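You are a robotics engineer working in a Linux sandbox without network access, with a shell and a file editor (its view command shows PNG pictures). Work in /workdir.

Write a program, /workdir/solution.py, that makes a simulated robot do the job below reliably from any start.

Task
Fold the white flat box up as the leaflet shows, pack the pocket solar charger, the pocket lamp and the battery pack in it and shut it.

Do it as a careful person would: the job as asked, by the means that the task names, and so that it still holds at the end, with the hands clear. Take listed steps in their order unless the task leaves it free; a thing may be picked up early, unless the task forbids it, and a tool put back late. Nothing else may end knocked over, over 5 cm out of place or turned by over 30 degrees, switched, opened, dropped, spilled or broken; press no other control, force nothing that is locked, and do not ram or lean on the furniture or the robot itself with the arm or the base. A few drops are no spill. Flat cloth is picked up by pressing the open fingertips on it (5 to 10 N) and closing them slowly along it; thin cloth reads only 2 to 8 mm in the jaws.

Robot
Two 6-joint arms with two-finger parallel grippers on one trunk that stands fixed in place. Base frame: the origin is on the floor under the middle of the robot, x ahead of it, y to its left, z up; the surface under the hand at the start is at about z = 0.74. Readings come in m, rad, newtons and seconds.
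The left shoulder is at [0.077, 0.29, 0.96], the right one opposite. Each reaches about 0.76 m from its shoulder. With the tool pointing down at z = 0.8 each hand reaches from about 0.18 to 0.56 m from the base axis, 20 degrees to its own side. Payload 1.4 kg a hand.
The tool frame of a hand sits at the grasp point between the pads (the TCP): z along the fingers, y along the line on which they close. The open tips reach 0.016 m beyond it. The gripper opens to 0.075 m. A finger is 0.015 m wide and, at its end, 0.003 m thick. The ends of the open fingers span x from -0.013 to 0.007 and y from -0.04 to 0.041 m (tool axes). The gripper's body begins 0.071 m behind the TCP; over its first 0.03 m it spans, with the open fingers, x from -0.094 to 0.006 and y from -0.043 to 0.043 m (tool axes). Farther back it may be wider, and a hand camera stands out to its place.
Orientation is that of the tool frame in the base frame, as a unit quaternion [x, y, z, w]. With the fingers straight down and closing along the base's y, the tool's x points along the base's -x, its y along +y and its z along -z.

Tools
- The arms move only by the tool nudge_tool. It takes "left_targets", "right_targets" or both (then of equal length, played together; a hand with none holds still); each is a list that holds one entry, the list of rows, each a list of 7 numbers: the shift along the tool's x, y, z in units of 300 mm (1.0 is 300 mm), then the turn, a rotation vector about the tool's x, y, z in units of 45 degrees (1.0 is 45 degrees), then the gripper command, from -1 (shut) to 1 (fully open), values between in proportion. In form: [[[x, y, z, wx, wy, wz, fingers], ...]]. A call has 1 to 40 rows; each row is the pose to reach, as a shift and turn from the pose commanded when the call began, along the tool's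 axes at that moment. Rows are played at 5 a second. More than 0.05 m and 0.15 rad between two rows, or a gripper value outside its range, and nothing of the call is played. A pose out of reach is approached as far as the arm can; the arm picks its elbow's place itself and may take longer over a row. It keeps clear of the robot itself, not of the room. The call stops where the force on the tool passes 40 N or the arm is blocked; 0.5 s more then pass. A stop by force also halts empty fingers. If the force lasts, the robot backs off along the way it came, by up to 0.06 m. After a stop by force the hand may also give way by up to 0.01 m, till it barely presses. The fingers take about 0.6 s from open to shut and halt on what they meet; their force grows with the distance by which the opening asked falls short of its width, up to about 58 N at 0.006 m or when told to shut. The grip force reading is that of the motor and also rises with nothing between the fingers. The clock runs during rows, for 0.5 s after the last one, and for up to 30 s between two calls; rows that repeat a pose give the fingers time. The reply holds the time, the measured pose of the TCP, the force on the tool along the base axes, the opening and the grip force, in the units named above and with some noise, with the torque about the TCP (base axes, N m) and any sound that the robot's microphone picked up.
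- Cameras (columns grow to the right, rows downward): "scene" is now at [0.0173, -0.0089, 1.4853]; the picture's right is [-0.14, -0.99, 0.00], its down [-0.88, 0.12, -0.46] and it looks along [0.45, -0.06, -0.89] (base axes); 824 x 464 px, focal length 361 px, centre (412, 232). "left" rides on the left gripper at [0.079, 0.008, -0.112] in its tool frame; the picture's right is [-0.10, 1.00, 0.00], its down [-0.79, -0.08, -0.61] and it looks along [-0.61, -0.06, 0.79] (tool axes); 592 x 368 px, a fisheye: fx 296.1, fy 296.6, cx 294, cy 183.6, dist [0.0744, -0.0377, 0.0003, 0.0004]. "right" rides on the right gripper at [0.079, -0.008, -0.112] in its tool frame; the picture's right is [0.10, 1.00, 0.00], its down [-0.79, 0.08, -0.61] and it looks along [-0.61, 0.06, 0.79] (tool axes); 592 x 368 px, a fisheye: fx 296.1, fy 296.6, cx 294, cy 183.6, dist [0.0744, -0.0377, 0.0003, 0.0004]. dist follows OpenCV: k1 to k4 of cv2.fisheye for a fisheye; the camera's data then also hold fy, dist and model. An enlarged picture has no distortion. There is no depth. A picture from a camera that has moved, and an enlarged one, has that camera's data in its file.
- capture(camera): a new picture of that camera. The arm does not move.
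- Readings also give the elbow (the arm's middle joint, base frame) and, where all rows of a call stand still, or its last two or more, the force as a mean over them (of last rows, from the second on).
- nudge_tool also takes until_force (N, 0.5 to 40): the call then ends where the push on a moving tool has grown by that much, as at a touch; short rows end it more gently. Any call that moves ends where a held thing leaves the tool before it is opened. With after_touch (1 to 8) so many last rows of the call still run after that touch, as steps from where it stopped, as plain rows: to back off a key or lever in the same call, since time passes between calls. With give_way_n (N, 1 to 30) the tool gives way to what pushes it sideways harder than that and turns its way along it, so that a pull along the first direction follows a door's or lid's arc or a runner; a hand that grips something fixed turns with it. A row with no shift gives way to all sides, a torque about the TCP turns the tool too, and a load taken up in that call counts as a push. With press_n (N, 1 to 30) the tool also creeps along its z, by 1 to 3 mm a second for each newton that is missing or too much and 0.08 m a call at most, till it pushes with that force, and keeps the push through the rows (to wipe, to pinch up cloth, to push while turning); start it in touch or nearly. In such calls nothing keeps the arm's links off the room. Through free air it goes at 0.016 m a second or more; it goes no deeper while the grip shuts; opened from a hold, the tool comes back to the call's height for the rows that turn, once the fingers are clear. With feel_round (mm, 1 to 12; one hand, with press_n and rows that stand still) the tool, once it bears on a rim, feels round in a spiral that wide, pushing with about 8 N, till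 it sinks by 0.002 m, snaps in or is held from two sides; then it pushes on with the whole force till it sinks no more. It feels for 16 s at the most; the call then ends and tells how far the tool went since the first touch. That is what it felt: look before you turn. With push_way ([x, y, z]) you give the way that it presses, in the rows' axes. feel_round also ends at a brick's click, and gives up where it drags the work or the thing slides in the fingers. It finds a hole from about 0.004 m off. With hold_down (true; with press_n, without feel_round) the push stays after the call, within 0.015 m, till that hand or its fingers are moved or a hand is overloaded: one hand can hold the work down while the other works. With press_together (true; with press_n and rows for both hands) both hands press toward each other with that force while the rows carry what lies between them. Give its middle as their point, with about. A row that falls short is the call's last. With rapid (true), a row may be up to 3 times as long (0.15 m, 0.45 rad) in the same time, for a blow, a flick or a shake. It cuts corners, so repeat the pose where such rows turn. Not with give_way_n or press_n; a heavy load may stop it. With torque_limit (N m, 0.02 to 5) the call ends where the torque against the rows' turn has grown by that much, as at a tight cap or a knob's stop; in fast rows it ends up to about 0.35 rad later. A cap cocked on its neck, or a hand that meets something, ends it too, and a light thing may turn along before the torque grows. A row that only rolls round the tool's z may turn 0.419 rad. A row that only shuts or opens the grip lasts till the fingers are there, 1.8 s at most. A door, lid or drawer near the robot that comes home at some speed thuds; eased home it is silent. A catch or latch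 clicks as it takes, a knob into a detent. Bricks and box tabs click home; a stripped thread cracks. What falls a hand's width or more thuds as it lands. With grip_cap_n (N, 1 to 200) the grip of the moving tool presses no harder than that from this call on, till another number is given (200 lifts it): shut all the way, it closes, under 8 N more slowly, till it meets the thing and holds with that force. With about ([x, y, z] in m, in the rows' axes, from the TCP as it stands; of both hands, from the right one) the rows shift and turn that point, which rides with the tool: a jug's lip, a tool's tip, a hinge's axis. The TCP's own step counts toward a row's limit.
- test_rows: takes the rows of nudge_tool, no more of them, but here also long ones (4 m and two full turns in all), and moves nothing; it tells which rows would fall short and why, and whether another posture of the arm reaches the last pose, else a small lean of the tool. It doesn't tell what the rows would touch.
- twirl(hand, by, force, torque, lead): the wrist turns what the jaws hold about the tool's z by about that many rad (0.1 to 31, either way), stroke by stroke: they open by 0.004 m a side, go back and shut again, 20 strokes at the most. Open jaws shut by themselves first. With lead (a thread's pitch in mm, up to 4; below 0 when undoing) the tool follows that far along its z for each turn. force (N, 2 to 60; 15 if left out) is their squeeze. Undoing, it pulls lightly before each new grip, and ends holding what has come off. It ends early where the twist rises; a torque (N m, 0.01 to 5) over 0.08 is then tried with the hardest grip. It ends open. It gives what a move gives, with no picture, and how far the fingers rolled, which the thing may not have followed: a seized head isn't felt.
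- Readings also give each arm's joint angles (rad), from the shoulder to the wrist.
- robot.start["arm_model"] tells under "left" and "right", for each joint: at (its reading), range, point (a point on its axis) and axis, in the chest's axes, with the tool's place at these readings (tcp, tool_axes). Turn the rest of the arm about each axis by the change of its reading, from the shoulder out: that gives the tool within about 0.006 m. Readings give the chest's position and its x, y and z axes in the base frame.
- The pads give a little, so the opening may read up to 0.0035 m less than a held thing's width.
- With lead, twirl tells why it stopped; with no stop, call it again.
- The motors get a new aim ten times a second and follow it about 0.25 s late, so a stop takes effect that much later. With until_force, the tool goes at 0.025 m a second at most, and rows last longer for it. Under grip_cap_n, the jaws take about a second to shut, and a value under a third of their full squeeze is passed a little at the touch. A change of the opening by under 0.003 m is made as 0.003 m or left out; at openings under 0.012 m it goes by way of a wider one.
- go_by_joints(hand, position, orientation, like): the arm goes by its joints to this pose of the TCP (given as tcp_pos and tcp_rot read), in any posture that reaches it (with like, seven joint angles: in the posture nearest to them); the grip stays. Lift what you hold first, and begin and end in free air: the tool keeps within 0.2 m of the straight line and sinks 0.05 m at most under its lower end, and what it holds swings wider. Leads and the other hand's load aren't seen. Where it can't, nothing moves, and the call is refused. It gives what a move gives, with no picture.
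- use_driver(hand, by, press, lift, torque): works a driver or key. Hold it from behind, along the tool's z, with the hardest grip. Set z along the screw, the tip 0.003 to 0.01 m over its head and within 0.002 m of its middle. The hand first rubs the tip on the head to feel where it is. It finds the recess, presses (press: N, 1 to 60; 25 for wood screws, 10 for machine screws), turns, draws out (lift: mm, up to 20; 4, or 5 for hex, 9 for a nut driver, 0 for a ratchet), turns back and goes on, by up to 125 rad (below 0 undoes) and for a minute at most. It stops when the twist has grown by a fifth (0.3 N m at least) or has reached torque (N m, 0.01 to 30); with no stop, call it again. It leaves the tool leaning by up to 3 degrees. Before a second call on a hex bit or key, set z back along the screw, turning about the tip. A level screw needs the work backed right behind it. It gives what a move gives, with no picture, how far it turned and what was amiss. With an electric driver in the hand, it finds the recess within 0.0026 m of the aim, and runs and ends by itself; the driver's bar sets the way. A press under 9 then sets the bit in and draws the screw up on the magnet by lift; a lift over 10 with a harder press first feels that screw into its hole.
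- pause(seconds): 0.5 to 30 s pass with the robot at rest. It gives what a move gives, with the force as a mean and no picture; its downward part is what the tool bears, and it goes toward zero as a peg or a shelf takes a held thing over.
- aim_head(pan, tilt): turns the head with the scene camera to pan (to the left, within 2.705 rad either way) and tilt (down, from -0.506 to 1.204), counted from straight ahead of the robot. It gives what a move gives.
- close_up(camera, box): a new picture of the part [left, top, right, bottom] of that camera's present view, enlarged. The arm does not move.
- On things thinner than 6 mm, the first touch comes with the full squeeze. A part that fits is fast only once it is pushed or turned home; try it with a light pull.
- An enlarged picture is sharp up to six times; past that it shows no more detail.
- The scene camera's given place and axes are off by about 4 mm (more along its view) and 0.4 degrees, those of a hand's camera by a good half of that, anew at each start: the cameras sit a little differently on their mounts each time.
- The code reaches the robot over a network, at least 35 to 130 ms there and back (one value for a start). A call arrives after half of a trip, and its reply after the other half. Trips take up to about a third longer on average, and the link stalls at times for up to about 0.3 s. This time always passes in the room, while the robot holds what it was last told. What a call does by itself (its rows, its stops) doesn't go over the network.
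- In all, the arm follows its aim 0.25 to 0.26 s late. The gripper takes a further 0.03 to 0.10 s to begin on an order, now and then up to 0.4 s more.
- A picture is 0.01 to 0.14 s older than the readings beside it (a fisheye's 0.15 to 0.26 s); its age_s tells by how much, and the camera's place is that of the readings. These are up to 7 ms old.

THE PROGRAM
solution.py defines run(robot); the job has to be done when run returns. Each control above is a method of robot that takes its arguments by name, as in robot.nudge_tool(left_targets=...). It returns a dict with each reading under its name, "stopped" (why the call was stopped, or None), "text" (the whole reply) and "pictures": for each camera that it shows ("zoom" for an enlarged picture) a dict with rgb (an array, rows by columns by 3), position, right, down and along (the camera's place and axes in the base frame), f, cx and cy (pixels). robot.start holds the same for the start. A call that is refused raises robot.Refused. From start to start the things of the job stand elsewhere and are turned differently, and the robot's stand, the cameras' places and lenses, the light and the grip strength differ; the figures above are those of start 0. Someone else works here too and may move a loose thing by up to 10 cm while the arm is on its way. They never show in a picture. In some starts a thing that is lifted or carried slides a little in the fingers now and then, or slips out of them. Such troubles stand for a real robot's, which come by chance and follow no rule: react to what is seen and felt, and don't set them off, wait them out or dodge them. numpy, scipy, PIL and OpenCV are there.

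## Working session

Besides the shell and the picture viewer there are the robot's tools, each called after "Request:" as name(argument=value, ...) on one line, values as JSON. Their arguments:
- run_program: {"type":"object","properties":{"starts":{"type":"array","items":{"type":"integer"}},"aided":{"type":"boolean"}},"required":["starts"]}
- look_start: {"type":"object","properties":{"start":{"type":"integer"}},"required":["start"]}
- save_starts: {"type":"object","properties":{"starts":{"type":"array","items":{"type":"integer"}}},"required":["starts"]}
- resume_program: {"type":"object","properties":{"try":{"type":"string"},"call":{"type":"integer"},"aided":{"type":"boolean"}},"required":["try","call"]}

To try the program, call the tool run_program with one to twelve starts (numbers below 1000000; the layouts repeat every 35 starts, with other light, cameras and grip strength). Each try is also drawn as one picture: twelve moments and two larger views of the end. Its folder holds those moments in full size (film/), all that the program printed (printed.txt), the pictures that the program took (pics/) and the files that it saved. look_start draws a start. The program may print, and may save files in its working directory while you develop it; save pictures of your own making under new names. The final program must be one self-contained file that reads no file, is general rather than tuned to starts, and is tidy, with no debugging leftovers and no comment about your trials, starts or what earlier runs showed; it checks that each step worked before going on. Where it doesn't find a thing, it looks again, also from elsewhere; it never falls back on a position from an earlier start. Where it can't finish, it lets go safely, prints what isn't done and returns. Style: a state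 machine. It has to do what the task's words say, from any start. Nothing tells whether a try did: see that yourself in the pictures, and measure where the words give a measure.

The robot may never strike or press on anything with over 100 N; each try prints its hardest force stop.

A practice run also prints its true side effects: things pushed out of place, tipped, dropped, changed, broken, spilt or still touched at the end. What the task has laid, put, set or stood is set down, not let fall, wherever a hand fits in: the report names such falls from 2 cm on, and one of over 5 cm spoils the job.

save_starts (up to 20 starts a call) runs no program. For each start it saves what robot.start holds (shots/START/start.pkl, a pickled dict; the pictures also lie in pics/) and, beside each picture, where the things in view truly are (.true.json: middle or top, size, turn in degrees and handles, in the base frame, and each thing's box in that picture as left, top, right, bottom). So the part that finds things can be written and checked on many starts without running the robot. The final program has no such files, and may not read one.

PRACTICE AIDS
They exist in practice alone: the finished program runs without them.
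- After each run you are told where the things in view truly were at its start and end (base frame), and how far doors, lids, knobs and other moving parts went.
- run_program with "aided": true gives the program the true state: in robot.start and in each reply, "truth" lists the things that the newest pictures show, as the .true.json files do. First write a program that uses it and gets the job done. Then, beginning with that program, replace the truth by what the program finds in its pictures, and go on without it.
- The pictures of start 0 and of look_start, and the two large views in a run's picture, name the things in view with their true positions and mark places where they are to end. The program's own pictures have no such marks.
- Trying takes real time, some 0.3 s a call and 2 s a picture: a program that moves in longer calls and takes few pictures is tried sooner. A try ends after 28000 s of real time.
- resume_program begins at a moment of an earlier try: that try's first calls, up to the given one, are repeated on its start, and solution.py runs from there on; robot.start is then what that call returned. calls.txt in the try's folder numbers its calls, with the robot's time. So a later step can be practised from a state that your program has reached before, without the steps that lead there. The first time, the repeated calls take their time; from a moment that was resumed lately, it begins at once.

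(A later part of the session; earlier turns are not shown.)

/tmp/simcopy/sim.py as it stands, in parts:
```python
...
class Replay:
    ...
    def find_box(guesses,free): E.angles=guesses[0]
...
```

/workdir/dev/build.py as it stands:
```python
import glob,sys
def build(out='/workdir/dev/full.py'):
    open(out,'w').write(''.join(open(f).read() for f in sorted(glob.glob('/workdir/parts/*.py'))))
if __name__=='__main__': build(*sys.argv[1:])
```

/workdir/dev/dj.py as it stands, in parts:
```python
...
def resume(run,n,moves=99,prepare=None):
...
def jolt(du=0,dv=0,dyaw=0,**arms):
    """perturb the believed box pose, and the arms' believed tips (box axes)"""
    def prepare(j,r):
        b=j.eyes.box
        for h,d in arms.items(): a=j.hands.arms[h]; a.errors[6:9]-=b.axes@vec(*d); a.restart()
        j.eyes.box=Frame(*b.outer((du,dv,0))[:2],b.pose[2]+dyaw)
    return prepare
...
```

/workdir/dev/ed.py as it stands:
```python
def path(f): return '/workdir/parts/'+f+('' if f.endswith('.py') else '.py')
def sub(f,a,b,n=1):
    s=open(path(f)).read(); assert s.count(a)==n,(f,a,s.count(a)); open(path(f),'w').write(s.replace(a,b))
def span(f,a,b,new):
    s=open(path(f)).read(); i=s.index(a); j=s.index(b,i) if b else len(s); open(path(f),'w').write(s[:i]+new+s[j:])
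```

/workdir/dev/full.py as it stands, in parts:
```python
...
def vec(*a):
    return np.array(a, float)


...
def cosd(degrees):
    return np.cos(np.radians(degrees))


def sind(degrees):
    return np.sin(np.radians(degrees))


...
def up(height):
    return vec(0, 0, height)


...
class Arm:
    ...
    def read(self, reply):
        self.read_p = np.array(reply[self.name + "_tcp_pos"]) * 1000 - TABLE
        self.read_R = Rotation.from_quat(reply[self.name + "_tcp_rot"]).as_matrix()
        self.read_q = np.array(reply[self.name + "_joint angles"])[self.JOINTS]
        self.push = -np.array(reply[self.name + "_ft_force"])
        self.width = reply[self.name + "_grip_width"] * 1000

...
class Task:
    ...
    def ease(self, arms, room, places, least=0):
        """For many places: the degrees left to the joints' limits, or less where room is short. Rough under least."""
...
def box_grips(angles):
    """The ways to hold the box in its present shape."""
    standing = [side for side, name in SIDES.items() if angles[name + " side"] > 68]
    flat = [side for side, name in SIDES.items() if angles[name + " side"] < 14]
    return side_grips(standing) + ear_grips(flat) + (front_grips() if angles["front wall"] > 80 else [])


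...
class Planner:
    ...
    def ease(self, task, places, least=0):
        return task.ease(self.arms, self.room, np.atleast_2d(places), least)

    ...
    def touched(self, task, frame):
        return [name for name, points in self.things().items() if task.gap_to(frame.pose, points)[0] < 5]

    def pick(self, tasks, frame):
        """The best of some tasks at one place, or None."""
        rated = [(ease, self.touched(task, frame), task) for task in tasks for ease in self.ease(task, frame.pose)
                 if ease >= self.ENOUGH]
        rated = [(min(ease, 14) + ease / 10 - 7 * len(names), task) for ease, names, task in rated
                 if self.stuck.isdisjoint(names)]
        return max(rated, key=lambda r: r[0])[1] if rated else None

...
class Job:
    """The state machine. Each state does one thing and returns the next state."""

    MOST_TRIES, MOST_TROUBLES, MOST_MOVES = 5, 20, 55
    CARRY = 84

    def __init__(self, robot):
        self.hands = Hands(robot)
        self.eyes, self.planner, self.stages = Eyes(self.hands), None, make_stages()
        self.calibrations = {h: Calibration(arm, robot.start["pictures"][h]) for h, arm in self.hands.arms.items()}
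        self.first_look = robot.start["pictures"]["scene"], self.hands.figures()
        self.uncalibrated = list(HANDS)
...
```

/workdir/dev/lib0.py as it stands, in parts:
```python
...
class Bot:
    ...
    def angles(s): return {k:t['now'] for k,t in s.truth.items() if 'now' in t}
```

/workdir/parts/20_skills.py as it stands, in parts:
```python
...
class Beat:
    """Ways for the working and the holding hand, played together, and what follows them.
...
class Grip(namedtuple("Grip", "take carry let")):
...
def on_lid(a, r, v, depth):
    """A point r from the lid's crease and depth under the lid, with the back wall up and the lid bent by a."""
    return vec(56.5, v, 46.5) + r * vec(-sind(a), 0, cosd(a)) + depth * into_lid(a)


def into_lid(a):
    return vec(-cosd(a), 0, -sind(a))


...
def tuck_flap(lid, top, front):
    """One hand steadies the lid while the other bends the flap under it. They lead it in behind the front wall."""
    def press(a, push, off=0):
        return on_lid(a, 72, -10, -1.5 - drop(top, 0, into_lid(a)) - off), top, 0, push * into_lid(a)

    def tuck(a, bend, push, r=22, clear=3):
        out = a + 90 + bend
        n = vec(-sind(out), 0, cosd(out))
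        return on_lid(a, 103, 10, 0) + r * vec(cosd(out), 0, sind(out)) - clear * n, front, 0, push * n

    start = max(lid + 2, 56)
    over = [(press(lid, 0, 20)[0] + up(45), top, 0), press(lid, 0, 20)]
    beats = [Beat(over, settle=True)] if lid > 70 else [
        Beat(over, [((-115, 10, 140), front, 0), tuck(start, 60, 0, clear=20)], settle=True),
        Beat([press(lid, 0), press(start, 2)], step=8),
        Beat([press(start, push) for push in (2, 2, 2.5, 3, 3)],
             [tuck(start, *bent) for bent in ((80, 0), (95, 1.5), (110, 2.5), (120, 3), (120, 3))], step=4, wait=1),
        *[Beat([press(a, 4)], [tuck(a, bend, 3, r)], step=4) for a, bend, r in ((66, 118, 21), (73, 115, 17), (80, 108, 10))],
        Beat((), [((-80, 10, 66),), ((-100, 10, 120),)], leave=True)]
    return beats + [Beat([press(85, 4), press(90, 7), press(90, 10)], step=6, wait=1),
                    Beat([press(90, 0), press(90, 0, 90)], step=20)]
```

```bash
cd /workdir/dev; cat > t0.py <<'EOF'
from ed import *
sub('20_skills','def tuck(a, bend, push, r=22, clear=3):','def tuck(a, bend, push, r=25, clear=3):')
sub('20_skills','''        Beat([press(start, push) for push in (2, 2, 2.5, 3, 3)],
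             [tuck(start, *bent) for bent in ((80, 0), (95, 1.5), (110, 2.5), (120, 3), (120, 3))], step=4, wait=1),
        *[Beat([press(a, 4)], [tuck(a, bend, 3, r)], step=4) for a, bend, r in ((66, 118, 21), (73, 115, 17), (80, 108, 10))],
''','''        Beat([press(start, push) for push in (2, 2, 2.5, 3, 3)],
             [tuck(start, *bent) for bent in ((80, 0), (95, 1.5), (112, 3), (126, 3.8), (126, 3.8))], step=4, wait=1),
        *[Beat([press(a, 3.5)], [tuck(a, bend, 3.5, r)], step=4)
          for a, bend, r in ((66, 124, 24), (73, 118, 19), (79, 110, 12))],
''')
sub('20_skills','''Beat([press(85, 4), press(90, 7), press(90, 10)], step=6, wait=1)''','''Beat([press(85, 3), press(90, 4), (None, None, 0, (-1.5, 0, -5))], step=6, wait=2)''')
EOF
python3 t0.py; cd ..; python3 dev/build.py; cat > solution.py <<'EOF'
import sys; sys.path.insert(0,'/workdir/dev')
from dj import *
Job.MOST_TROUBLES=1
run=resume('160_start144',473,2,jolt(du=-4,left=(0,0,-3),right=(0,0,3)))
EOF
python3 -c "import solution"; ls runs/160_start144/ck | tr '\n' ' '
```

```text
440.pkl 473.pkl 492.pkl room.pkl 
```

Request:
resume_program(try="160_start144", call=473, aided=true)

```text
start 144: the program ran to its end; ended at 994 s after 30 calls; force stops 0; side effects: none; picture: runs/161_start144/film.png
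truly, at the start (base frame, m): white flat box middle [0.452, -0.299, 0.741], turned 149.0 degrees; pocket solar charger middle [0.345, 0.033, 0.748], turned -172.0 degrees; white flat box inside top [0.451, -0.301, 0.743], turned 149.0 degrees; pocket lamp middle [0.5, -0.009, 0.749], turned -72.0 degrees; battery pack middle [0.69, -0.032, 0.749], turned 150.0 degrees; white flat box right side middle [0.35, -0.239, 0.741], turned to 0.0 degrees (shut 90.0, open 0.0); white flat box right back ear middle [0.31, -0.306, 0.741], turned to 0.0 degrees (shut 90.0, open 0.0); white flat box right front ear middle [0.391, -0.168, 0.741], turned to -0.0 degrees (shut 90.0, open 0.0); white flat box right lid wing middle [0.28, -0.378, 0.741], turned to 0.0 degrees (shut 90.0, open 0.0); white flat box back wall middle [0.412, -0.368, 0.741], turned to -0.0 degrees (shut 90.0, open 0.0); white flat box front wall middle [0.493, -0.231, 0.741], turned to -0.0 degrees (shut 90.0, open 0.0); white flat box lid middle [0.374, -0.431, 0.741], turned to -0.0 degrees (shut 90.0, open 0.0); white flat box wall top middle [0.506, -0.209, 0.741], turned to -0.0 degrees (shut 90.0, open 0.0); white flat box inner wall middle [0.519, -0.187, 0.741], turned to -0.0 degrees (shut 90.0, open 0.0); white flat box lid flap middle [0.338, -0.491, 0.741], turned to 0.0 degrees (shut 90.0, open 0.0); white flat box left side middle [0.555, -0.36, 0.741], turned to 0.0 degrees (shut 90.0, open 0.0)
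truly, at the end (base frame, m): white flat box middle [0.432, -0.034, 0.741], turned -20.0 degrees; pocket solar charger middle [0.482, -0.05, 0.751], turned 160.0 degrees; white flat box inside top [0.432, -0.033, 0.743], turned -20.0 degrees; pocket lamp middle [0.428, -0.031, 0.752], turned -19.0 degrees; white flat box wall top middle [0.414, -0.085, 0.787], turned to 83.5 degrees (shut 90.0, open 0.0); white flat box front wall middle [0.413, -0.088, 0.764], turned to 89.4 degrees (shut 90.0, open 0.0)
truly, parts that move: white flat box right side turns from 90 (shut) to 0 (open) degrees: 0 at the start, 0 to 90.1 on the way, 89.7 at the end; white flat box right back ear turns from 90 (shut) to 0 (open) degrees: 0 at the start, 0 to 90.2 on the way, 89.4 at the end; white flat box right front ear turns from 90 (shut) to 0 (open) degrees: -0 at the start, -0 to -0 on the way, -0 at the end; white flat box right lid wing turns from 90 (shut) to 0 (open) degrees: 0 at the start, 0 to 106.3 on the way, 87.6 at the end; white flat box back wall turns from 90 (shut) to 0 (open) degrees: -0 at the start, -0 to 90.6 on the way, 88.1 at the end; white flat box front wall turns from 90 (shut) to 0 (open) degrees: -0 at the start, -0 to 89.4 on the way, 89.4 at the end; white flat box lid turns from 90 (shut) to 0 (open) degrees: -0 at the start, -0.2 to 91.9 on the way, 91.9 at the end; white flat box wall top turns from 90 (shut) to 0 (open) degrees: -0 at the start, -0 to 83.5 on the way, 83.5 at the end
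l/l8 #479 While in 'fold': the box seems to have been moved.
[bw84 lid56] l/l8 [bw88 lid101/92] The box is folded, packed and shut.
t990
```

```bash
cd /workdir; cat $(ls -d runs/* | tail -1)/trace.txt | cut -c1-170 | head -40
```

```text
== l/l8 #473 t929 [425.1 -43.7  69.5] 56
  agree #479 0.70
  0 #479 l(17 10 112) F(0 -1 0) w0.0 r(-60 -12 111) F(-0 1 2) w0.0 rs 90 rbe 90 rfe 90 rw 87 bw 84 fw 89 lid 56 wt 84 iw 96 fl 72 ls 89 lw 86 lbe 89 lfe 90 box(4 1 0|0)
TROUBLE #479 the box seems to have been moved
== recover #479
  agree #483 0.95
  seen #483 [426.1 -39.7  69.7] bw84 lid56  s(7 -54 0) l(7 3 2) b(5 50 2)
== l/l8 #483 t953 [426.1 -39.7  69.7] 58
  agree #489 0.94
  0 #489 l(17 10 111) F(-0 -0 0) w0.0 r(-61 -9 111) F(0 -1 1) w0.0  
  1 #490 l(-1 10 95) F(-1 0 -1) w0.0 r(-61 -9 111) F(-0 -1 -0) w0.0 bw 87 
  2 #492 l(-2 10 93) F(-2 -0 -1) w0.0 r(-28 -10 83) F(4 -0 0) w0.0 lid 60 fl 112 
  3 #493 l(-6 10 83) F(-1 -0 -3) w0.0 r(-32 -10 69) F(3 -0 -0) w0.0 bw 84 lid 70 
  4 #494 l(-10 10 75) F(-1 -1 -4) w0.0 r(-37 -10 62) F(3 -1 1) w0.0 lid 76 fl 108 
  5 #495 l(-13 10 66) F(-1 0 -3) w0.0 r(-42 -11 60) F(1 -0 -1) w0.0 bw 86 lid 82 fl 93 
  6 #497 l(-13 10 66) F(-1 0 -3) w0.0  
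  7 #499 l(-16 11 51) F(-1 1 -2) w0.0 bw 88 lid 92 fl 88 
  8 #500 l(-17 9 145) F(-0 0 1) w0.0  
  agree #502 0.96
  seen #502 [426.1 -39.2  69.7] bw88 lid101/92  s(7 -54 0) l(7 3 2) b(5 50 2)
```

```bash
cd /workdir/dev; cat > t0.py <<'EOF'
from ed import *
sub('20_skills','''Beat([press(85, 3), press(90, 4), (None, None, 0, (-1.5, 0, -5))], step=6, wait=2)''','''Beat([press(85, 3), press(90, 4), (None, None, 0, (-2, 0, -7.5))], step=6, wait=2)''')
sub('30_plan','''    def pick(self, tasks, frame):
        """The best of some tasks at one place, or None."""
        rated = [(ease, self.touched(task, frame), task) for task in tasks for ease in self.ease(task, frame.pose)
                 if ease >= self.ENOUGH]
''','''    def pick(self, tasks, frame):
        """The best of some tasks at one place, or None. A box that can no longer be hauled leaves little choice."""
        least = self.ENOUGH if box_grips(self.eyes.angles) else -15
        rated = [(ease, self.touched(task, frame), task) for task in tasks for ease in self.ease(task, frame.pose, least)
                 if ease > least]
''')
sub('30_plan','''    """The ways to hold the box in its present shape."""
''','''    """The ways to hold the box in its present shape. A raised lid is in the way of all."""
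    if angles["back wall"] > 55:
        return []
''')
sub('50_job','MOST_TRIES, MOST_TROUBLES, MOST_MOVES = 5, 20, 55','MOST_TRIES, MOST_TROUBLES, MOST_MOVES = 7, 20, 60')
EOF
python3 t0.py; cd ..; python3 dev/build.py; cat > solution.py <<'EOF'
import sys; sys.path.insert(0,'/workdir/dev')
from dj import *
Job.MOST_TROUBLES=1
run=resume('160_start144',473,2,jolt(left=(0,0,-7),right=(-5,0,3)))
EOF
python3 -c "import solution"
```

```text
(no output)
```

Request:
resume_program(try="160_start144", call=473, aided=true)

```text
start 144: the program ran to its end; ended at 1011 s after 39 calls; force stops 0; side effects: none; picture: runs/162_start144/film.png
truly, at the start (base frame, m): white flat box middle [0.452, -0.299, 0.741], turned 149.0 degrees; pocket solar charger middle [0.345, 0.033, 0.748], turned -172.0 degrees; white flat box inside top [0.451, -0.301, 0.743], turned 149.0 degrees; pocket lamp middle [0.5, -0.009, 0.749], turned -72.0 degrees; battery pack middle [0.69, -0.032, 0.749], turned 150.0 degrees; white flat box right side middle [0.35, -0.239, 0.741], turned to 0.0 degrees (shut 90.0, open 0.0); white flat box right back ear middle [0.31, -0.306, 0.741], turned to 0.0 degrees (shut 90.0, open 0.0); white flat box right front ear middle [0.391, -0.168, 0.741], turned to -0.0 degrees (shut 90.0, open 0.0); white flat box right lid wing middle [0.28, -0.378, 0.741], turned to 0.0 degrees (shut 90.0, open 0.0); white flat box back wall middle [0.412, -0.368, 0.741], turned to -0.0 degrees (shut 90.0, open 0.0); white flat box front wall middle [0.493, -0.231, 0.741], turned to -0.0 degrees (shut 90.0, open 0.0); white flat box lid middle [0.374, -0.431, 0.741], turned to -0.0 degrees (shut 90.0, open 0.0); white flat box wall top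 middle [0.506, -0.209, 0.741], turned to -0.0 degrees (shut 90.0, open 0.0); white flat box inner wall middle [0.519, -0.187, 0.741], turned to -0.0 degrees (shut 90.0, open 0.0); white flat box lid flap middle [0.338, -0.491, 0.741], turned to 0.0 degrees (shut 90.0, open 0.0); white flat box left side middle [0.555, -0.36, 0.741], turned to 0.0 degrees (shut 90.0, open 0.0)
truly, at the end (base frame, m): white flat box middle [0.436, -0.043, 0.741], turned -20.0 degrees; pocket solar charger middle [0.486, -0.058, 0.751], turned 160.0 degrees; white flat box inside top [0.437, -0.041, 0.743], turned -20.0 degrees; pocket lamp middle [0.432, -0.039, 0.752], turned -19.0 degrees; battery pack middle [0.384, -0.024, 0.752], turned 161.0 degrees; white flat box wall top middle [0.418, -0.093, 0.787], turned to 83.8 degrees (shut 90.0, open 0.0); white flat box front wall middle [0.417, -0.096, 0.764], turned to 89.4 degrees (shut 90.0, open 0.0); white flat box lid flap middle [0.427, -0.069, 0.841], turned to 78.4 degrees (shut 90.0, open 0.0); white flat box left front ear middle [0.354, -0.07, 0.765], turned to 89.6 degrees (shut 90.0, open 0.0)
truly, parts that move: white flat box right side turns from 90 (shut) to 0 (open) degrees: 0 at the start, 0 to 0 on the way, 0 at the end; white flat box right back ear turns from 90 (shut) to 0 (open) degrees: 0 at the start, 0 to 0 on the way, 0 at the end; white flat box right front ear turns from 90 (shut) to 0 (open) degrees: -0 at the start, -0 to -0 on the way, -0 at the end; white flat box right lid wing turns from 90 (shut) to 0 (open) degrees: 0 at the start, 0 to 87.4 on the way, 86.7 at the end; white flat box back wall turns from 90 (shut) to 0 (open) degrees: -0 at the start, -0 to 90.6 on the way, 79.9 at the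 end; white flat box front wall turns from 90 (shut) to 0 (open) degrees: -0 at the start, -0 to 89.4 on the way, 89.4 at the end; white flat box lid turns from 90 (shut) to 0 (open) degrees: -0 at the start, -0 to 75.1 on the way, 59.8 at the end; white flat box wall top turns from 90 (shut) to 0 (open) degrees: -0 at the start, -0 to 83.8 on the way, 83.8 at the end
l/l8 [bw82 lid63] l/l12 [bw82 lid58] Not done: shut the lid.
t1008
```

```bash
cd /workdir; cat $(ls -d runs/* | tail -1)/trace.txt | cut -c1-170 | head -40
```

```text
== l/l8 #473 t929 [426.5 -40.   69.5] 56
  agree #479 0.96
  0 #479 l(17 11 111) F(-0 0 1) w0.0 r(-60 -10 110) F(-1 1 -0) w0.0 rs 90 rbe 90 rfe 90 rw 87 bw 84 fw 89 lid 56 wt 84 iw 96 fl 72 ls 89 lw 86 lbe 89 lfe 90 
  1 #480 l(-1 7 95) F(-1 1 -2) w0.0 r(-60 -10 109) F(1 1 -0) w0.0 bw 88 lid 58 
  2 #482 l(-2 8 93) F(-1 -0 -3) w0.0 r(-31 -10 82) F(3 -0 -0) w0.0 fl 97 
  3 #483 l(-5 8 81) F(-0 1 -2) w0.0 r(-32 -10 73) F(3 0 -1) w0.0 bw 85 lid 74 fl 92 
  4 #484 l(-6 8 79) F(-3 -3 -7) w0.0 r(-36 -12 67) F(1 -2 0) w0.0 fl 90 
  5 #485 l(-7 8 78) F(-6 -4 -9) w0.0 r(-38 -12 64) F(1 0 0) w0.0  
  6 #487 l(-7 8 78) F(-4 -4 -8) w0.0  
  7 #489 l(-11 8 77) F(-8 -7 -18) w0.0 bw 91 lid 69 fl 97 
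  8 #490 l(-14 9 144) F(0 2 1) w0.0 bw 84 lid 62 fl 78 box(-3 -2 0|0)
  agree #492 0.96
  seen #492 [428.5 -44.   69.7] bw82 lid63  s(3 -54 0) l(3 3 2) b(1 50 2)
== l/l12 #492 t968 [428.5 -44.   69.7] 56
  agree #498 0.96
  0 #498 l(11 10 105) F(0 0 0) w0.0 r(-62 -10 107) F(0 0 -1) w0.0  
  1 #499 l(-4 10 93) F(-1 -2 -2) w0.0 r(-62 -10 107) F(0 -0 -0) w0.0 lid 64 
  2 #501 l(-5 10 92) F(-2 0 -2) w0.0 r(-30 -13 81) F(2 -1 0) w0.0 fl 93 
  3 #502 l(-9 10 82) F(-1 0 -2) w0.0 r(-32 -14 74) F(3 1 -0) w0.0 lid 74 fl 89 
  4 #503 l(-9 10 81) F(-3 -2 -6) w0.0 r(-34 -14 69) F(4 1 -2) w0.0  
  5 #504 l(-10 10 80) F(-6 -6 -11) w0.0 r(-38 -14 66) F(1 -0 -1) w0.0  
  6 #506 l(-10 10 81) F(-4 -3 -10) w0.0  
  7 #508 l(-14 10 80) F(-8 -8 -20) w0.0 bw 91 lid 68 fl 94 
  8 #509 l(-15 11 145) F(-1 -1 0) w0.0 bw 80 lid 60 fl 78 box(-3 -2 0|0)
  agree #511 0.93
  seen #511 [431.  -46.5  70.2] bw82 lid58  s(3 -54 0) l(3 3 2) b(1 50 2)
```

```bash
cd /workdir/dev; cat > t0.py <<'EOF'
from ed import *
span('20_skills','''        Beat([press(start, push) for push in (2, 2, 2.5, 3, 3)],''','''        Beat((), [((-80, 10, 66),)''','''        Beat([press(start, push) for push in (2, 2, 2.5, 3, 3)],
             [tuck(start, *bent) for bent in ((80, 0), (95, 1.5), (115, 3), (142, 4.5), (142, 4.5))], step=4, wait=3),
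        *[Beat([press(a - 2, 3)], [tuck(a, bend, 4.5, r)], step=4)
          for a, bend, r in ((66, 140, 25), (73, 136, 22), (80, 130, 16))],
''')
EOF
python3 t0.py; cd ..; python3 dev/build.py; cat > solution.py <<'EOF'
import sys; sys.path.insert(0,'/workdir/dev')
from dj import *
Job.MOST_TROUBLES=1
run=resume('160_start144',473,2,jolt(left=(0,0,-7),right=(-5,0,3)))
EOF
python3 -c "import solution"
```

```text
(no output)
```

Request:
resume_program(try="160_start144", call=473, aided=true)

```text
start 144: the program ran to its end; ended at 1016 s after 39 calls; force stops 0; side effects: none; picture: runs/163_start144/film.png
truly, at the start (base frame, m): white flat box middle [0.452, -0.299, 0.741], turned 149.0 degrees; pocket solar charger middle [0.345, 0.033, 0.748], turned -172.0 degrees; white flat box inside top [0.451, -0.301, 0.743], turned 149.0 degrees; pocket lamp middle [0.5, -0.009, 0.749], turned -72.0 degrees; battery pack middle [0.69, -0.032, 0.749], turned 150.0 degrees; white flat box right side middle [0.35, -0.239, 0.741], turned to 0.0 degrees (shut 90.0, open 0.0); white flat box right back ear middle [0.31, -0.306, 0.741], turned to 0.0 degrees (shut 90.0, open 0.0); white flat box right front ear middle [0.391, -0.168, 0.741], turned to -0.0 degrees (shut 90.0, open 0.0); white flat box right lid wing middle [0.28, -0.378, 0.741], turned to 0.0 degrees (shut 90.0, open 0.0); white flat box back wall middle [0.412, -0.368, 0.741], turned to -0.0 degrees (shut 90.0, open 0.0); white flat box front wall middle [0.493, -0.231, 0.741], turned to -0.0 degrees (shut 90.0, open 0.0); white flat box lid middle [0.374, -0.431, 0.741], turned to -0.0 degrees (shut 90.0, open 0.0); white flat box wall top middle [0.506, -0.209, 0.741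], turned to -0.0 degrees (shut 90.0, open 0.0); white flat box inner wall middle [0.519, -0.187, 0.741], turned to -0.0 degrees (shut 90.0, open 0.0); white flat box lid flap middle [0.338, -0.491, 0.741], turned to 0.0 degrees (shut 90.0, open 0.0); white flat box left side middle [0.555, -0.36, 0.741], turned to 0.0 degrees (shut 90.0, open 0.0)
truly, at the end (base frame, m): white flat box middle [0.436, -0.028, 0.741], turned -16.0 degrees; pocket solar charger middle [0.488, -0.039, 0.751], turned 164.0 degrees; white flat box inside top [0.437, -0.026, 0.743], turned -16.0 degrees; pocket lamp middle [0.432, -0.025, 0.752], turned -15.0 degrees; battery pack middle [0.383, -0.013, 0.752], turned 165.0 degrees; white flat box lid flap middle [0.424, -0.072, 0.827], turned to 50.8 degrees (shut 90.0, open 0.0)
truly, parts that move: white flat box right side turns from 90 (shut) to 0 (open) degrees: 0 at the start, 0 to 0 on the way, 0 at the end; white flat box right back ear turns from 90 (shut) to 0 (open) degrees: 0 at the start, 0 to 0 on the way, 0 at the end; white flat box right front ear turns from 90 (shut) to 0 (open) degrees: -0 at the start, -0 to -0 on the way, -0 at the end; white flat box right lid wing turns from 90 (shut) to 0 (open) degrees: 0 at the start, 0 to 87.5 on the way, 87.2 at the end; white flat box back wall turns from 90 (shut) to 0 (open) degrees: -0 at the start, -0 to 90.6 on the way, 83.5 at the end; white flat box front wall turns from 90 (shut) to 0 (open) degrees: -0 at the start, -0 to 89.4 on the way, 89.4 at the end; white flat box lid turns from 90 (shut) to 0 (open) degrees: -0 at the start, -0 to 85.3 on the way, 68.6 at the end; white flat box wall top turns from 90 (shut) to 0 (open) degrees: -0 at the start, -0 to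 83.5 on the way, 83.5 at the end
l/l10 [bw83 lid69] l/l11 [bw83 lid69] Not done: shut the lid.
t1012
```

```bash
cd /workdir; cat $(ls -d runs/* | tail -1)/trace.txt | cut -c1-170 | head -40; sed -i 's/jolt(left=(0,0,-7),right=(-5,0,3))/jolt(left=(0,0,0),right=(8,0,-5))/' solution.py
```

```text
== l/l10 #473 t929 [426.5 -40.   69.5] 56
  agree #479 0.96
  0 #479 l(17 10 112) F(-1 -0 0) w0.0 r(-61 -10 109) F(-1 -1 -0) w0.0 rs 90 rbe 90 rfe 90 rw 87 bw 84 fw 89 lid 56 wt 84 iw 96 fl 72 ls 89 lw 86 lbe 89 lfe 90 
  1 #480 l(-2 8 93) F(-2 1 -2) w0.0 r(-61 -10 109) F(0 1 -0) w0.0 bw 89 lid 59 
  2 #482 l(-0 8 91) F(-1 0 -3) w0.0 r(-23 -11 88) F(6 -0 -1) w0.0 bw 83 lid 68 fl 94 box(2 1 1|0)
  3 #483 l(-4 8 83) F(-2 -0 -3) w0.0 r(-26 -12 80) F(4 0 -2) w0.0 lid 72 fl 84 box(2 1 1|0)
  4 #484 l(-6 8 79) F(-2 -2 -5) w0.0 r(-29 -13 75) F(3 -1 0) w0.0 lid 75 fl 81 box(2 1 1|0)
  5 #485 l(-12 7 69) F(0 0 -2) w0.0 r(-30 -16 68) F(-1 2 0) w0.0 bw 89 lid 80 fl 61 box(3 1 1|0)
  6 #487 l(-12 8 68) F(-1 -0 -2) w0.0  box(3 1 1|0)
  7 #489 l(-14 8 59) F(-3 -2 -10) w0.0 lid 85 fl 28 box(2 1 1|0)
  8 #490 l(-15 9 142) F(1 -1 2) w0.0 bw 83 lid 68 fl 52 box(2 1 1|0)
  agree #492 0.95
  seen #492 [428.  -38.   70.9] bw83 lid69  s(3 -54 0) l(3 3 2) b(1 50 2)
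== l/l11 #492 t971 [428.  -38.   70.9] 56
  agree #498 0.93
  0 #498 l(5 10 102) F(0 0 1) w0.0 r(-67 -10 95) F(1 0 0) w0.0  
  1 #499 l(-6 9 87) F(-0 0 -2) w0.0 r(-67 -10 95) F(1 -0 -0) w0.0 lid 70 
  2 #501 l(-4 8 83) F(-3 0 -2) w0.0 r(-25 -17 77) F(4 1 -0) w0.0 lid 73 fl 80 box(6 0 3|0)
  3 #502 l(-4 8 83) F(-1 1 -2) w0.0 r(-25 -17 77) F(5 1 -1) w0.0  box(6 0 3|0)
  4 #503 l(-5 8 80) F(-1 -0 -4) w0.0 r(-27 -18 72) F(4 -1 -2) w0.0 lid 76 box(6 0 3|0)
  5 #504 l(-11 8 69) F(0 -1 -3) w0.0 r(-25 -20 71) F(0 0 -2) w0.0 bw 89 lid 80 fl 60 box(6 0 3|0)
  6 #506 l(-11 8 69) F(0 1 -2) w0.0  box(6 0 3|0)
  7 #508 l(-13 8 59) F(-2 -1 -8) w0.0 lid 85 fl 29 box(6 0 3|0)
  8 #509 l(-13 9 145) F(-0 -0 2) w0.0 bw 84 lid 69 fl 51 box(6 0 3|0)
  agree #511 0.91
  seen #511 [430.5 -33.5  73.5] bw83 lid69  s(3 -54 0) l(3 3 2) b(1 50 2)
```

Request:
resume_program(try="160_start144", call=473, aided=true)

```text
start 144: the program ran to its end; ended at 975 s after 20 calls; force stops 0; side effects: none; picture: runs/164_start144/film.png
truly, at the start (base frame, m): white flat box middle [0.452, -0.299, 0.741], turned 149.0 degrees; pocket solar charger middle [0.345, 0.033, 0.748], turned -172.0 degrees; white flat box inside top [0.451, -0.301, 0.743], turned 149.0 degrees; pocket lamp middle [0.5, -0.009, 0.749], turned -72.0 degrees; battery pack middle [0.69, -0.032, 0.749], turned 150.0 degrees; white flat box right side middle [0.35, -0.239, 0.741], turned to 0.0 degrees (shut 90.0, open 0.0); white flat box right back ear middle [0.31, -0.306, 0.741], turned to 0.0 degrees (shut 90.0, open 0.0); white flat box right front ear middle [0.391, -0.168, 0.741], turned to -0.0 degrees (shut 90.0, open 0.0); white flat box right lid wing middle [0.28, -0.378, 0.741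], turned to 0.0 degrees (shut 90.0, open 0.0); white flat box back wall middle [0.412, -0.368, 0.741], turned to -0.0 degrees (shut 90.0, open 0.0); white flat box front wall middle [0.493, -0.231, 0.741], turned to -0.0 degrees (shut 90.0, open 0.0); white flat box lid middle [0.374, -0.431, 0.741], turned to -0.0 degrees (shut 90.0, open 0.0); white flat box wall top middle [0.506, -0.209, 0.741], turned to -0.0 degrees (shut 90.0, open 0.0); white flat box inner wall middle [0.519, -0.187, 0.741], turned to -0.0 degrees (shut 90.0, open 0.0); white flat box lid flap middle [0.338, -0.491, 0.741], turned to 0.0 degrees (shut 90.0, open 0.0); white flat box left side middle [0.555, -0.36, 0.741], turned to 0.0 degrees (shut 90.0, open 0.0)
truly, at the end (base frame, m): white flat box middle [0.432, -0.034, 0.741], turned -20.0 degrees; white flat box inside top [0.432, -0.033, 0.743], turned -20.0 degrees; white flat box wall top middle [0.414, -0.085, 0.787], turned to 83.5 degrees (shut 90.0, open 0.0); white flat box front wall middle [0.413, -0.088, 0.764], turned to 89.4 degrees (shut 90.0, open 0.0); white flat box left front ear middle [0.35, -0.061, 0.764], turned to 89.6 degrees (shut 90.0, open 0.0); white flat box inner wall middle [0.415, -0.081, 0.765], turned to 95.5 degrees (shut 90.0, open 0.0); white flat box lid flap middle [0.416, -0.078, 0.762], turned to 86.5 degrees (shut 90.0, open 0.0)
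truly, parts that move: white flat box right side turns from 90 (shut) to 0 (open) degrees: 0 at the start, 0 to 89.7 on the way, 89.6 at the end; white flat box right back ear turns from 90 (shut) to 0 (open) degrees: 0 at the start, 0 to 89.6 on the way, 89.6 at the end; white flat box right front ear turns from 90 (shut) to 0 (open) degrees: -0 at the start, -0 to -0 on the way, -0 at the end; white flat box right lid wing turns from 90 (shut) to 0 (open) degrees: 0 at the start, 0 to 87.4 on the way, 87.4 at the end; white flat box back wall turns from 90 (shut) to 0 (open) degrees: -0 at the start, -0 to 90.1 on the way, 90.1 at the end; white flat box front wall turns from 90 (shut) to 0 (open) degrees: -0 at the start, -0 to 89.4 on the way, 89.4 at the end; white flat box lid turns from 90 (shut) to 0 (open) degrees: -0 at the start, -0 to 93.6 on the way, 93.6 at the end; white flat box wall top turns from 90 (shut) to 0 (open) degrees: -0 at the start, -0 to 83.5 on the way, 83.5 at the end
l/l10 [bw90 lid100/94] The box is folded, packed and shut.
t971
```

```bash
cd /workdir; cat $(ls -d runs/* | tail -1)/trace.txt | cut -c1-170 | head -40
```

```text
== l/l10 #473 t929 [426.5 -40.   69.5] 56
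  agree #479 0.96
  0 #479 l(17 11 112) F(0 0 1) w0.0 r(-61 -10 109) F(-0 -1 -0) w0.0 rs 90 rbe 90 rfe 90 rw 87 bw 84 fw 89 lid 56 wt 84 iw 96 fl 72 ls 89 lw 86 lbe 89 lfe 90 
  1 #480 l(-0 10 93) F(-0 1 -1) w0.0 r(-61 -10 109) F(-1 -0 0) w0.0  
  2 #482 l(-1 10 92) F(-2 -0 -4) w0.0 r(-24 -10 85) F(4 -1 1) w0.0 lid 58 fl 143 
  3 #483 l(-3 10 84) F(-2 0 -3) w0.0 r(-25 -11 75) F(3 -0 1) w0.0 lid 67 
  4 #484 l(-7 10 78) F(-2 -2 -3) w0.0 r(-30 -12 67) F(3 -3 -0) w0.0 lid 71 fl 140 
  5 #485 l(-11 10 71) F(-2 -1 -4) w0.0 r(-34 -11 58) F(2 0 1) w0.0 lid 76 fl 137 
  6 #487 l(-11 10 71) F(-1 -1 -3) w0.0 fl 94 
  7 #489 l(-16 14 43) F(0 2 -4) w0.0 bw 90 lid 94 fl 87 lbe 92 
  8 #490 l(-14 9 143) F(-0 -2 0) w0.0  
  agree #492 0.96
  seen #492 [426.  -39.5  69.7] bw90 lid100/94  s(3 -54 0) l(3 3 2) b(1 50 2)
```

```bash
cd /workdir/dev; cat > t0.py <<'EOF'
from ed import *
span('20_skills','''    def tuck(a, bend, push, r=25''','''        Beat((), [((-80, 10, 66),)''','''    def tuck(a, bend, r, push, clear=3):
        p = on_lid(a, 103, 10, 0) + r * vec(-sind(a + bend), 0, cosd(a + bend)) - clear * into_lid(a + bend)
        return p, front, 0, push * into_lid(min(a + bend, 172))

    start = max(lid + 1, 54)
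    over = [(press(lid, 0, 20)[0] + up(45), top, 0), press(lid, 0, 20)]
    bends = (80, 25, 0), (95, 27, 1.5), (115, 29, 3), (134, 30, 4), (134, 30, 4)
    beats = [Beat(over, settle=True)] if lid > 70 else [
        Beat(over, [((-115, 10, 140), front, 0), tuck(start, 60, 22, 0, 20)], settle=True),
        Beat([press(lid, 0), press(start, 1.5)], step=8),
        Beat([press(start, push) for push in (1.5, 1.5, 2, 2.5, 2.5)], [tuck(start, *bent) for bent in bends], step=4, wait=2),
        *[Beat([press(a - 2, 3)], [tuck(a, bend, r, 4)], step=4) for a, bend, r in ((66, 132, 28), (73, 128, 22), (81, 120, 12))],
''')
EOF
python3 t0.py; cd ..; python3 dev/build.py; sed -i 's/jolt(left=(0,0,0),right=(8,0,-5))/jolt(left=(0,0,-7),right=(-5,0,3))/' solution.py
python3 -c "import solution"
```

```text
(no output)
```

Request:
resume_program(try="160_start144", call=473, aided=true)

```text
start 144: the program ran to its end; ended at 974 s after 20 calls; force stops 0; side effects: none; picture: runs/165_start144/film.png
truly, at the start (base frame, m): white flat box middle [0.452, -0.299, 0.741], turned 149.0 degrees; pocket solar charger middle [0.345, 0.033, 0.748], turned -172.0 degrees; white flat box inside top [0.451, -0.301, 0.743], turned 149.0 degrees; pocket lamp middle [0.5, -0.009, 0.749], turned -72.0 degrees; battery pack middle [0.69, -0.032, 0.749], turned 150.0 degrees; white flat box right side middle [0.35, -0.239, 0.741], turned to 0.0 degrees (shut 90.0, open 0.0); white flat box right back ear middle [0.31, -0.306, 0.741], turned to 0.0 degrees (shut 90.0, open 0.0); white flat box right front ear middle [0.391, -0.168, 0.741], turned to -0.0 degrees (shut 90.0, open 0.0); white flat box right lid wing middle [0.28, -0.378, 0.741], turned to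 0.0 degrees (shut 90.0, open 0.0); white flat box back wall middle [0.412, -0.368, 0.741], turned to -0.0 degrees (shut 90.0, open 0.0); white flat box front wall middle [0.493, -0.231, 0.741], turned to -0.0 degrees (shut 90.0, open 0.0); white flat box lid middle [0.374, -0.431, 0.741], turned to -0.0 degrees (shut 90.0, open 0.0); white flat box wall top middle [0.506, -0.209, 0.741], turned to -0.0 degrees (shut 90.0, open 0.0); white flat box inner wall middle [0.519, -0.187, 0.741], turned to -0.0 degrees (shut 90.0, open 0.0); white flat box lid flap middle [0.338, -0.491, 0.741], turned to 0.0 degrees (shut 90.0, open 0.0); white flat box left side middle [0.555, -0.36, 0.741], turned to 0.0 degrees (shut 90.0, open 0.0)
truly, at the end (base frame, m): white flat box middle [0.432, -0.034, 0.741], turned -20.0 degrees; white flat box inside top [0.432, -0.033, 0.743], turned -20.0 degrees; white flat box wall top middle [0.414, -0.085, 0.787], turned to 83.5 degrees (shut 90.0, open 0.0)
truly, parts that move: white flat box right side turns from 90 (shut) to 0 (open) degrees: 0 at the start, 0 to 0 on the way, 0 at the end; white flat box right back ear turns from 90 (shut) to 0 (open) degrees: 0 at the start, 0 to 90 on the way, 90 at the end; white flat box right front ear turns from 90 (shut) to 0 (open) degrees: -0 at the start, -0 to -0 on the way, -0 at the end; white flat box right lid wing turns from 90 (shut) to 0 (open) degrees: 0 at the start, 0 to 87.5 on the way, 87.5 at the end; white flat box back wall turns from 90 (shut) to 0 (open) degrees: -0 at the start, -0 to 90.5 on the way, 90.5 at the end; white flat box front wall turns from 90 (shut) to 0 (open) degrees: -0 at the start, -0 to 89.4 on the way, 89.4 at the end; white flat box lid turns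 from 90 (shut) to 0 (open) degrees: -0 at the start, -0 to 93.2 on the way, 93.2 at the end; white flat box wall top turns from 90 (shut) to 0 (open) degrees: -0 at the start, -0 to 83.5 on the way, 83.5 at the end
l/l12 [bw90 lid100/93] The box is folded, packed and shut.
t970
```

```bash
cd /workdir; cat $(ls -d runs/* | tail -1)/trace.txt | cut -c1-170 | head -40; sed -i 's/jolt(left=(0,0,-7),right=(-5,0,3))/jolt(left=(0,0,0),right=(8,0,-7))/' solution.py
```

```text
== l/l12 #473 t929 [426.5 -40.   69.5] 56
  agree #479 0.96
  0 #479 l(17 10 113) F(0 -1 0) w0.0 r(-56 -9 113) F(-1 0 0) w0.0 rs 90 rbe 90 rfe 90 rw 87 bw 84 fw 89 lid 56 wt 84 iw 96 fl 72 ls 89 lw 86 lbe 89 lfe 90 
  1 #480 l(2 8 95) F(1 -2 -2) w0.0 r(-56 -9 113) F(-0 1 1) w0.0 bw 88 lid 58 
  2 #482 l(1 8 94) F(-2 1 -2) w0.0 r(-26 -11 80) F(3 -1 -1) w0.0 fl 112 
  3 #483 l(-3 8 83) F(-1 1 -3) w0.0 r(-31 -10 63) F(2 0 -0) w0.0 bw 85 lid 71 
  4 #484 l(-6 8 75) F(-1 -1 -3) w0.0 r(-35 -9 58) F(3 -3 -1) w0.0 lid 77 fl 104 
  5 #485 l(-9 8 66) F(-1 0 -4) w0.0 r(-40 -10 55) F(2 1 -0) w0.0 lid 84 fl 92 
  6 #487 l(-9 8 66) F(-1 1 -1) w0.0  
  7 #489 l(-15 11 49) F(-1 -1 -8) w0.0 bw 90 lid 93 fl 87 lbe 93 
  8 #490 l(-13 9 141) F(-1 -1 2) w0.0  
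  agree #492 0.97
  seen #492 [426.  -39.5  69.7] bw90 lid100/93  s(3 -54 0) l(3 3 2) b(1 50 2)
```

Request:
resume_program(try="160_start144", call=473, aided=true)

```text
start 144: the program ran to its end; ended at 974 s after 20 calls; force stops 0; side effects: none; picture: runs/166_start144/film.png
truly, at the start (base frame, m): white flat box middle [0.452, -0.299, 0.741], turned 149.0 degrees; pocket solar charger middle [0.345, 0.033, 0.748], turned -172.0 degrees; white flat box inside top [0.451, -0.301, 0.743], turned 149.0 degrees; pocket lamp middle [0.5, -0.009, 0.749], turned -72.0 degrees; battery pack middle [0.69, -0.032, 0.749], turned 150.0 degrees; white flat box right side middle [0.35, -0.239, 0.741], turned to 0.0 degrees (shut 90.0, open 0.0); white flat box right back ear middle [0.31, -0.306, 0.741], turned to 0.0 degrees (shut 90.0, open 0.0); white flat box right front ear middle [0.391, -0.168, 0.741], turned to -0.0 degrees (shut 90.0, open 0.0); white flat box right lid wing middle [0.28, -0.378, 0.741], turned to 0.0 degrees (shut 90.0, open 0.0); white flat box back wall middle [0.412, -0.368, 0.741], turned to -0.0 degrees (shut 90.0, open 0.0); white flat box front wall middle [0.493, -0.231, 0.741], turned to -0.0 degrees (shut 90.0, open 0.0); white flat box lid middle [0.374, -0.431, 0.741], turned to -0.0 degrees (shut 90.0, open 0.0); white flat box wall top middle [0.506, -0.209, 0.741], turned to -0.0 degrees (shut 90.0, open 0.0); white flat box inner wall middle [0.519, -0.187, 0.741], turned to -0.0 degrees (shut 90.0, open 0.0); white flat box lid flap middle [0.338, -0.491, 0.741], turned to 0.0 degrees (shut 90.0, open 0.0); white flat box left side middle [0.555, -0.36, 0.741], turned to 0.0 degrees (shut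 90.0, open 0.0)
truly, at the end (base frame, m): white flat box middle [0.432, -0.035, 0.741], turned -20.0 degrees; white flat box inside top [0.432, -0.034, 0.743], turned -20.0 degrees; white flat box wall top middle [0.413, -0.086, 0.787], turned to 83.5 degrees (shut 90.0, open 0.0); white flat box front wall middle [0.412, -0.089, 0.764], turned to 89.4 degrees (shut 90.0, open 0.0); white flat box inner wall middle [0.414, -0.082, 0.765], turned to 95.5 degrees (shut 90.0, open 0.0); white flat box left front ear middle [0.349, -0.062, 0.764], turned to 89.6 degrees (shut 90.0, open 0.0); white flat box lid flap middle [0.416, -0.078, 0.763], turned to 85.9 degrees (shut 90.0, open 0.0)
truly, parts that move: white flat box right side turns from 90 (shut) to 0 (open) degrees: 0 at the start, 0 to 89.7 on the way, 89.6 at the end; white flat box right back ear turns from 90 (shut) to 0 (open) degrees: 0 at the start, 0 to 89.5 on the way, 89.5 at the end; white flat box right front ear turns from 90 (shut) to 0 (open) degrees: -0 at the start, -0 to -0 on the way, -0 at the end; white flat box right lid wing turns from 90 (shut) to 0 (open) degrees: 0 at the start, 0 to 87.6 on the way, 87.6 at the end; white flat box back wall turns from 90 (shut) to 0 (open) degrees: -0 at the start, -0 to 88.8 on the way, 88.8 at the end; white flat box front wall turns from 90 (shut) to 0 (open) degrees: -0 at the start, -0 to 89.4 on the way, 89.4 at the end; white flat box lid turns from 90 (shut) to 0 (open) degrees: -0 at the start, -0 to 94 on the way, 94 at the end; white flat box wall top turns from 90 (shut) to 0 (open) degrees: -0 at the start, -0 to 83.5 on the way, 83.5 at the end
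l/l12 [bw88 lid102/94] The box is folded, packed and shut.
t970
```

```bash
cd /workdir; cat $(ls -d runs/* | tail -1)/trace.txt | cut -c1-170 | head -40
```

```text
== l/l12 #473 t929 [426.5 -40.   69.5] 56
  agree #479 0.96
  0 #479 l(17 10 111) F(0 1 0) w0.0 r(-56 -10 114) F(-1 -1 0) w0.0 rs 90 rbe 90 rfe 90 rw 87 bw 84 fw 89 lid 56 wt 84 iw 96 fl 72 ls 89 lw 86 lbe 89 lfe 90 
  1 #480 l(3 10 94) F(-0 -0 -1) w0.0 r(-55 -10 114) F(-1 -0 0) w0.0  
  2 #482 l(1 10 93) F(-2 -0 -3) w0.0 r(-26 -10 79) F(3 -1 0) w0.0 fl 135 
  3 #483 l(-4 10 83) F(-1 1 -2) w0.0 r(-30 -11 64) F(3 -1 -1) w0.0 lid 68 fl 132 
  4 #484 l(-8 10 76) F(-1 -1 -3) w0.0 r(-35 -10 56) F(1 -1 1) w0.0 lid 72 fl 126 
  5 #485 l(-12 10 67) F(-1 -1 -5) w0.0 r(-42 -10 50) F(2 1 1) w0.0 bw 86 lid 78 fl 120 
  6 #487 l(-12 10 67) F(-1 0 -2) w0.0 fl 94 
  7 #489 l(-15 13 44) F(0 2 -4) w0.0 bw 89 lid 94 fl 86 
  8 #490 l(-14 9 141) F(-0 0 0) w0.0 lbe 91 
  agree #492 0.96
  seen #492 [425.5 -40.5  69.2] bw88 lid102/94  s(3 -54 0) l(3 3 2) b(1 50 2)
```

```bash
cd /workdir; cat dev/sim.py dev/bg.sh; ls shots | tr '\n' ' '
```

```text
"""offline run of the job on a recorded survey, with perfect execution"""
from hz import *
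import glob,time,re
class Replay:
    class Refused(Exception): pass
    def __init__(s,f): s.start,s.log=pickle.load(open(f,'rb')); s.i=0
    def __getattr__(s,name):
        def f(**kw):
            if name=='close_up':
                L=[(sum(abs(a-b) for a,b in zip(k['box'],kw['box'])),i) for i,(n,k,r) in enumerate(s.log) if n==name and i>=s.i-2]; return s.log[min(L)[1]][2]
            while s.log[s.i][0]!=name: s.i+=1
            s.i+=1; return s.log[s.i-1][2]
        return f
def logs():
    L={}
    for f in sorted(glob.glob('/workdir/runs/112*/log.pkl')+glob.glob('/workdir/runs/12[5-9]*/log.pkl')+glob.glob('/workdir/runs/14[4-9]*/log.pkl')): L.setdefault(int(re.search(r'start(\d+)',f).group(1))%35,f)
    return dict(sorted(L.items()))
def surveyed(f):
    j=Job(Replay(f)); j.survey(); return j
def dryify(j,out):
    H,E=j.hands,j.eyes; H.rows=0; H.worst={}
    def move(ways,step=45):
        path={}
        for h,w in ways.items():
            if not w: continue
            a=H.arms[h]; cmds,st=a.plan(w,step); a.aim,a.q,a.heading=st; a.told=cmds[-1][:2]; a.gap=a.width=cmds[-1][2]
            a.read_p,a.read_R=a.chain(a.q)[:2]; a.read_q=a.q; path[h]=cmds
        n=max(map(len,path.values())); S={}; H.rows+=n+3
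        for h,a in H.arms.items():
            c=path.get(h) or [(*a.told,0)]; c=c+c[-1:]*(n-len(c)); R=np.array([x[1] for x in c]); p=np.array([x[0] for x in c])+R@TIP
            q,m,co=a.posture(p,R); S[h]=a.balls(p,R,40,co); x=(E.room.distance(S[h][:,:17])-Arm.RADII[:17]).min()
            if h in path and x<0: out.append('!room%s%.0f'%(h[0],x))
        d=apart(S['left'],S['right']).min()
        if d<0: out.append('!arms%.0f'%d)
    def settle(h): H.rows+=7
    def wait(t): H.rows+=5*t
    def play(beats,w,check=None):
        H.clicked=True; Hands.play(H,[Beat(*b.ways,b.step,b.settle,b.wait,None,b.leave,None if b.when is lagging else b.when) for b in beats],w)
        for b in beats:
            if b.jaws and b.jaws[0]>20: H.arms[w].width=b.jaws[0]+3
    def move2(ways,step=45):
        w={h:a.width for h,a in H.arms.items()}; g={h:a.gap for h,a in H.arms.items()}; move(ways,step)
        for h,a in H.arms.items():
            if a.gap==g[h]: a.width=w[h]
    H.move,H.settle,H.wait,H.play=move2,settle,wait,play
    def find_box(guesses,free): E.angles=guesses[0]
    E.find_box=find_box; E.spot=lambda *a:[]; E.confirm_box=lambda:None; E.confirm_item=lambda n,c:E.items[n]
    j.uncalibrated=[]
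def simulate(f,verbose=False,noise=0):
    j=surveyed(f); out=[]; dryify(j,out); state=j.choose; t0=time.time(); j.trace=[]; rng=np.random.default_rng(noise)
    try:
        while state:
            name=state.__name__; box=j.eyes.box; items=dict(j.eyes.items)
            if name=='haul': out.append('H%s(%.0f,%.0f,%.0f)'%(j.task.worker[0],*j.path[-1]))
            if name=='shift': out.append('S%s%d:%s(%.0f,%.0f)'%(j.task.worker[0],j.task.grip.slant(),j.item[0],*j.target.pose[:2]))
            if name in('fold','pack'): out.append('%s%.0f'%(''.join(w[0] for w in j.step.name.split()[-2:] if w!='the'),j.planner.ease(j.task,box.pose)[0]))
            if name in('haul','shift','fold','pack'): j.trace.append((out[-1],box,dict(j.eyes.angles),items))
            state=state()
            if name in('haul','fold'):
                if noise: j.eyes.box_lies_at(Frame(*(j.eyes.box.pose+rng.normal(0,(3,3,1.2)))))
        ok=all(s.done(j.eyes) for st in j.stages for s in st)
    except Trouble as e: out.append('TROUBLE in %s: %s'%(state.__name__,e)); ok=False
    j.trace.append(('end',j.eyes.box,j.eyes.angles,dict(j.eyes.items)))
    return j,'%s %.0fs cpu%.0f %s'%('ok' if ok else 'FAIL',j.hands.rows/5,time.time()-t0,' '.join(out))
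def base(j):
    v=j.eyes.view(j.eyes.wide); R=j.eyes.room; im=sample(v.rgb,v.pixels(PLAN)).copy(); h=(R.space==0).sum(-1)*20
    im[R.taken]=im[R.taken]*0.4+np.stack([150+0*h,h*0.5,0*h],-1)[R.taken]; im[abs(R.inside)<6]=(0,255,0); return im
def film(j,name,k=2):
    b=base(j); ims=[]
    for tag,box,angles,items in j.trace:
        im=cv2.resize(b//2,None,fx=k,fy=k)
        for o in outlines(angles).values(): cv2.polylines(im,[np.int32(cells(box.outer(o))*k)],True,(255,255,255))
        for n,f in items.items(): paint_hull(im,cells(f.outer(block(ITEMS[n].size)))*k,tuple(255*c for c in ITEMS[n].colour))
        im=im[50*k:190*k,60*k:280*k][::-1,::-1].copy(); cv2.putText(im,tag,(2,14),0,0.5,(0,255,255)); ims.append(im)
    while len(ims)%4: ims.append(ims[0]*0)
    cv2.imwrite(name,np.vstack([np.hstack(ims[i:i+4]) for i in range(0,len(ims),4)])[:,:,::-1])
def one(a):
    j,txt=simulate(logs()[a[0]],noise=a[1]); film(j,'/workdir/pics/plan%d.png'%a[0]); return '%d %s'%(a[0],txt)
if __name__=='__main__':
    from multiprocessing import Pool
    noise=int(os.environ.get('N',0)); cv2.setNumThreads(1)
    with Pool(2) as p:
        for t in p.imap(one,[(k,noise) for k in (list(map(int,sys.argv[1:])) or logs())]): print(t,flush=True)
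#!/bin/bash
# offline planner check on a frozen copy, one core
rm -rf /tmp/simcopy; mkdir /tmp/simcopy; cd /workdir/dev; cp full.py sim.py /tmp/simcopy/; sed "s#sys.path.insert(0,'/workdir/dev')#sys.path.insert(0,'/tmp/simcopy')#" hz.py > /tmp/simcopy/hz.py
cd /tmp/simcopy; sed -i 's/Pool(2)/Pool(1)/' sim.py; OMP_NUM_THREADS=1 nohup nice -n 15 python3 sim.py "$@" > /tmp/sim.txt 2>&1 &
0 1 10 11 12 13 14 15 16 17 18 19 2 20 21 22 23 24 25 26 27 28 29 3 30 31 32 33 34 35 36 37 38 39 4 5 6 7 8 9 
```

```bash
cd /workdir; python3 - <<'EOF'
s=open('dev/sim.py').read()
s=s.replace("def find_box(guesses,free): E.angles=guesses[0]","def find_box(guesses,free): E.angles=guesses[3 if 'lid' in free and E.angles['back wall']<14 else 0]")
open('dev/sim.py','w').write(s)
EOF
N=1 bash dev/bg.sh; cat > solution.py <<'EOF'
import sys; sys.path.insert(0,'/workdir/dev')
from dj import *
EOF
python3 -c "import solution"
```

```text
(no output)
```

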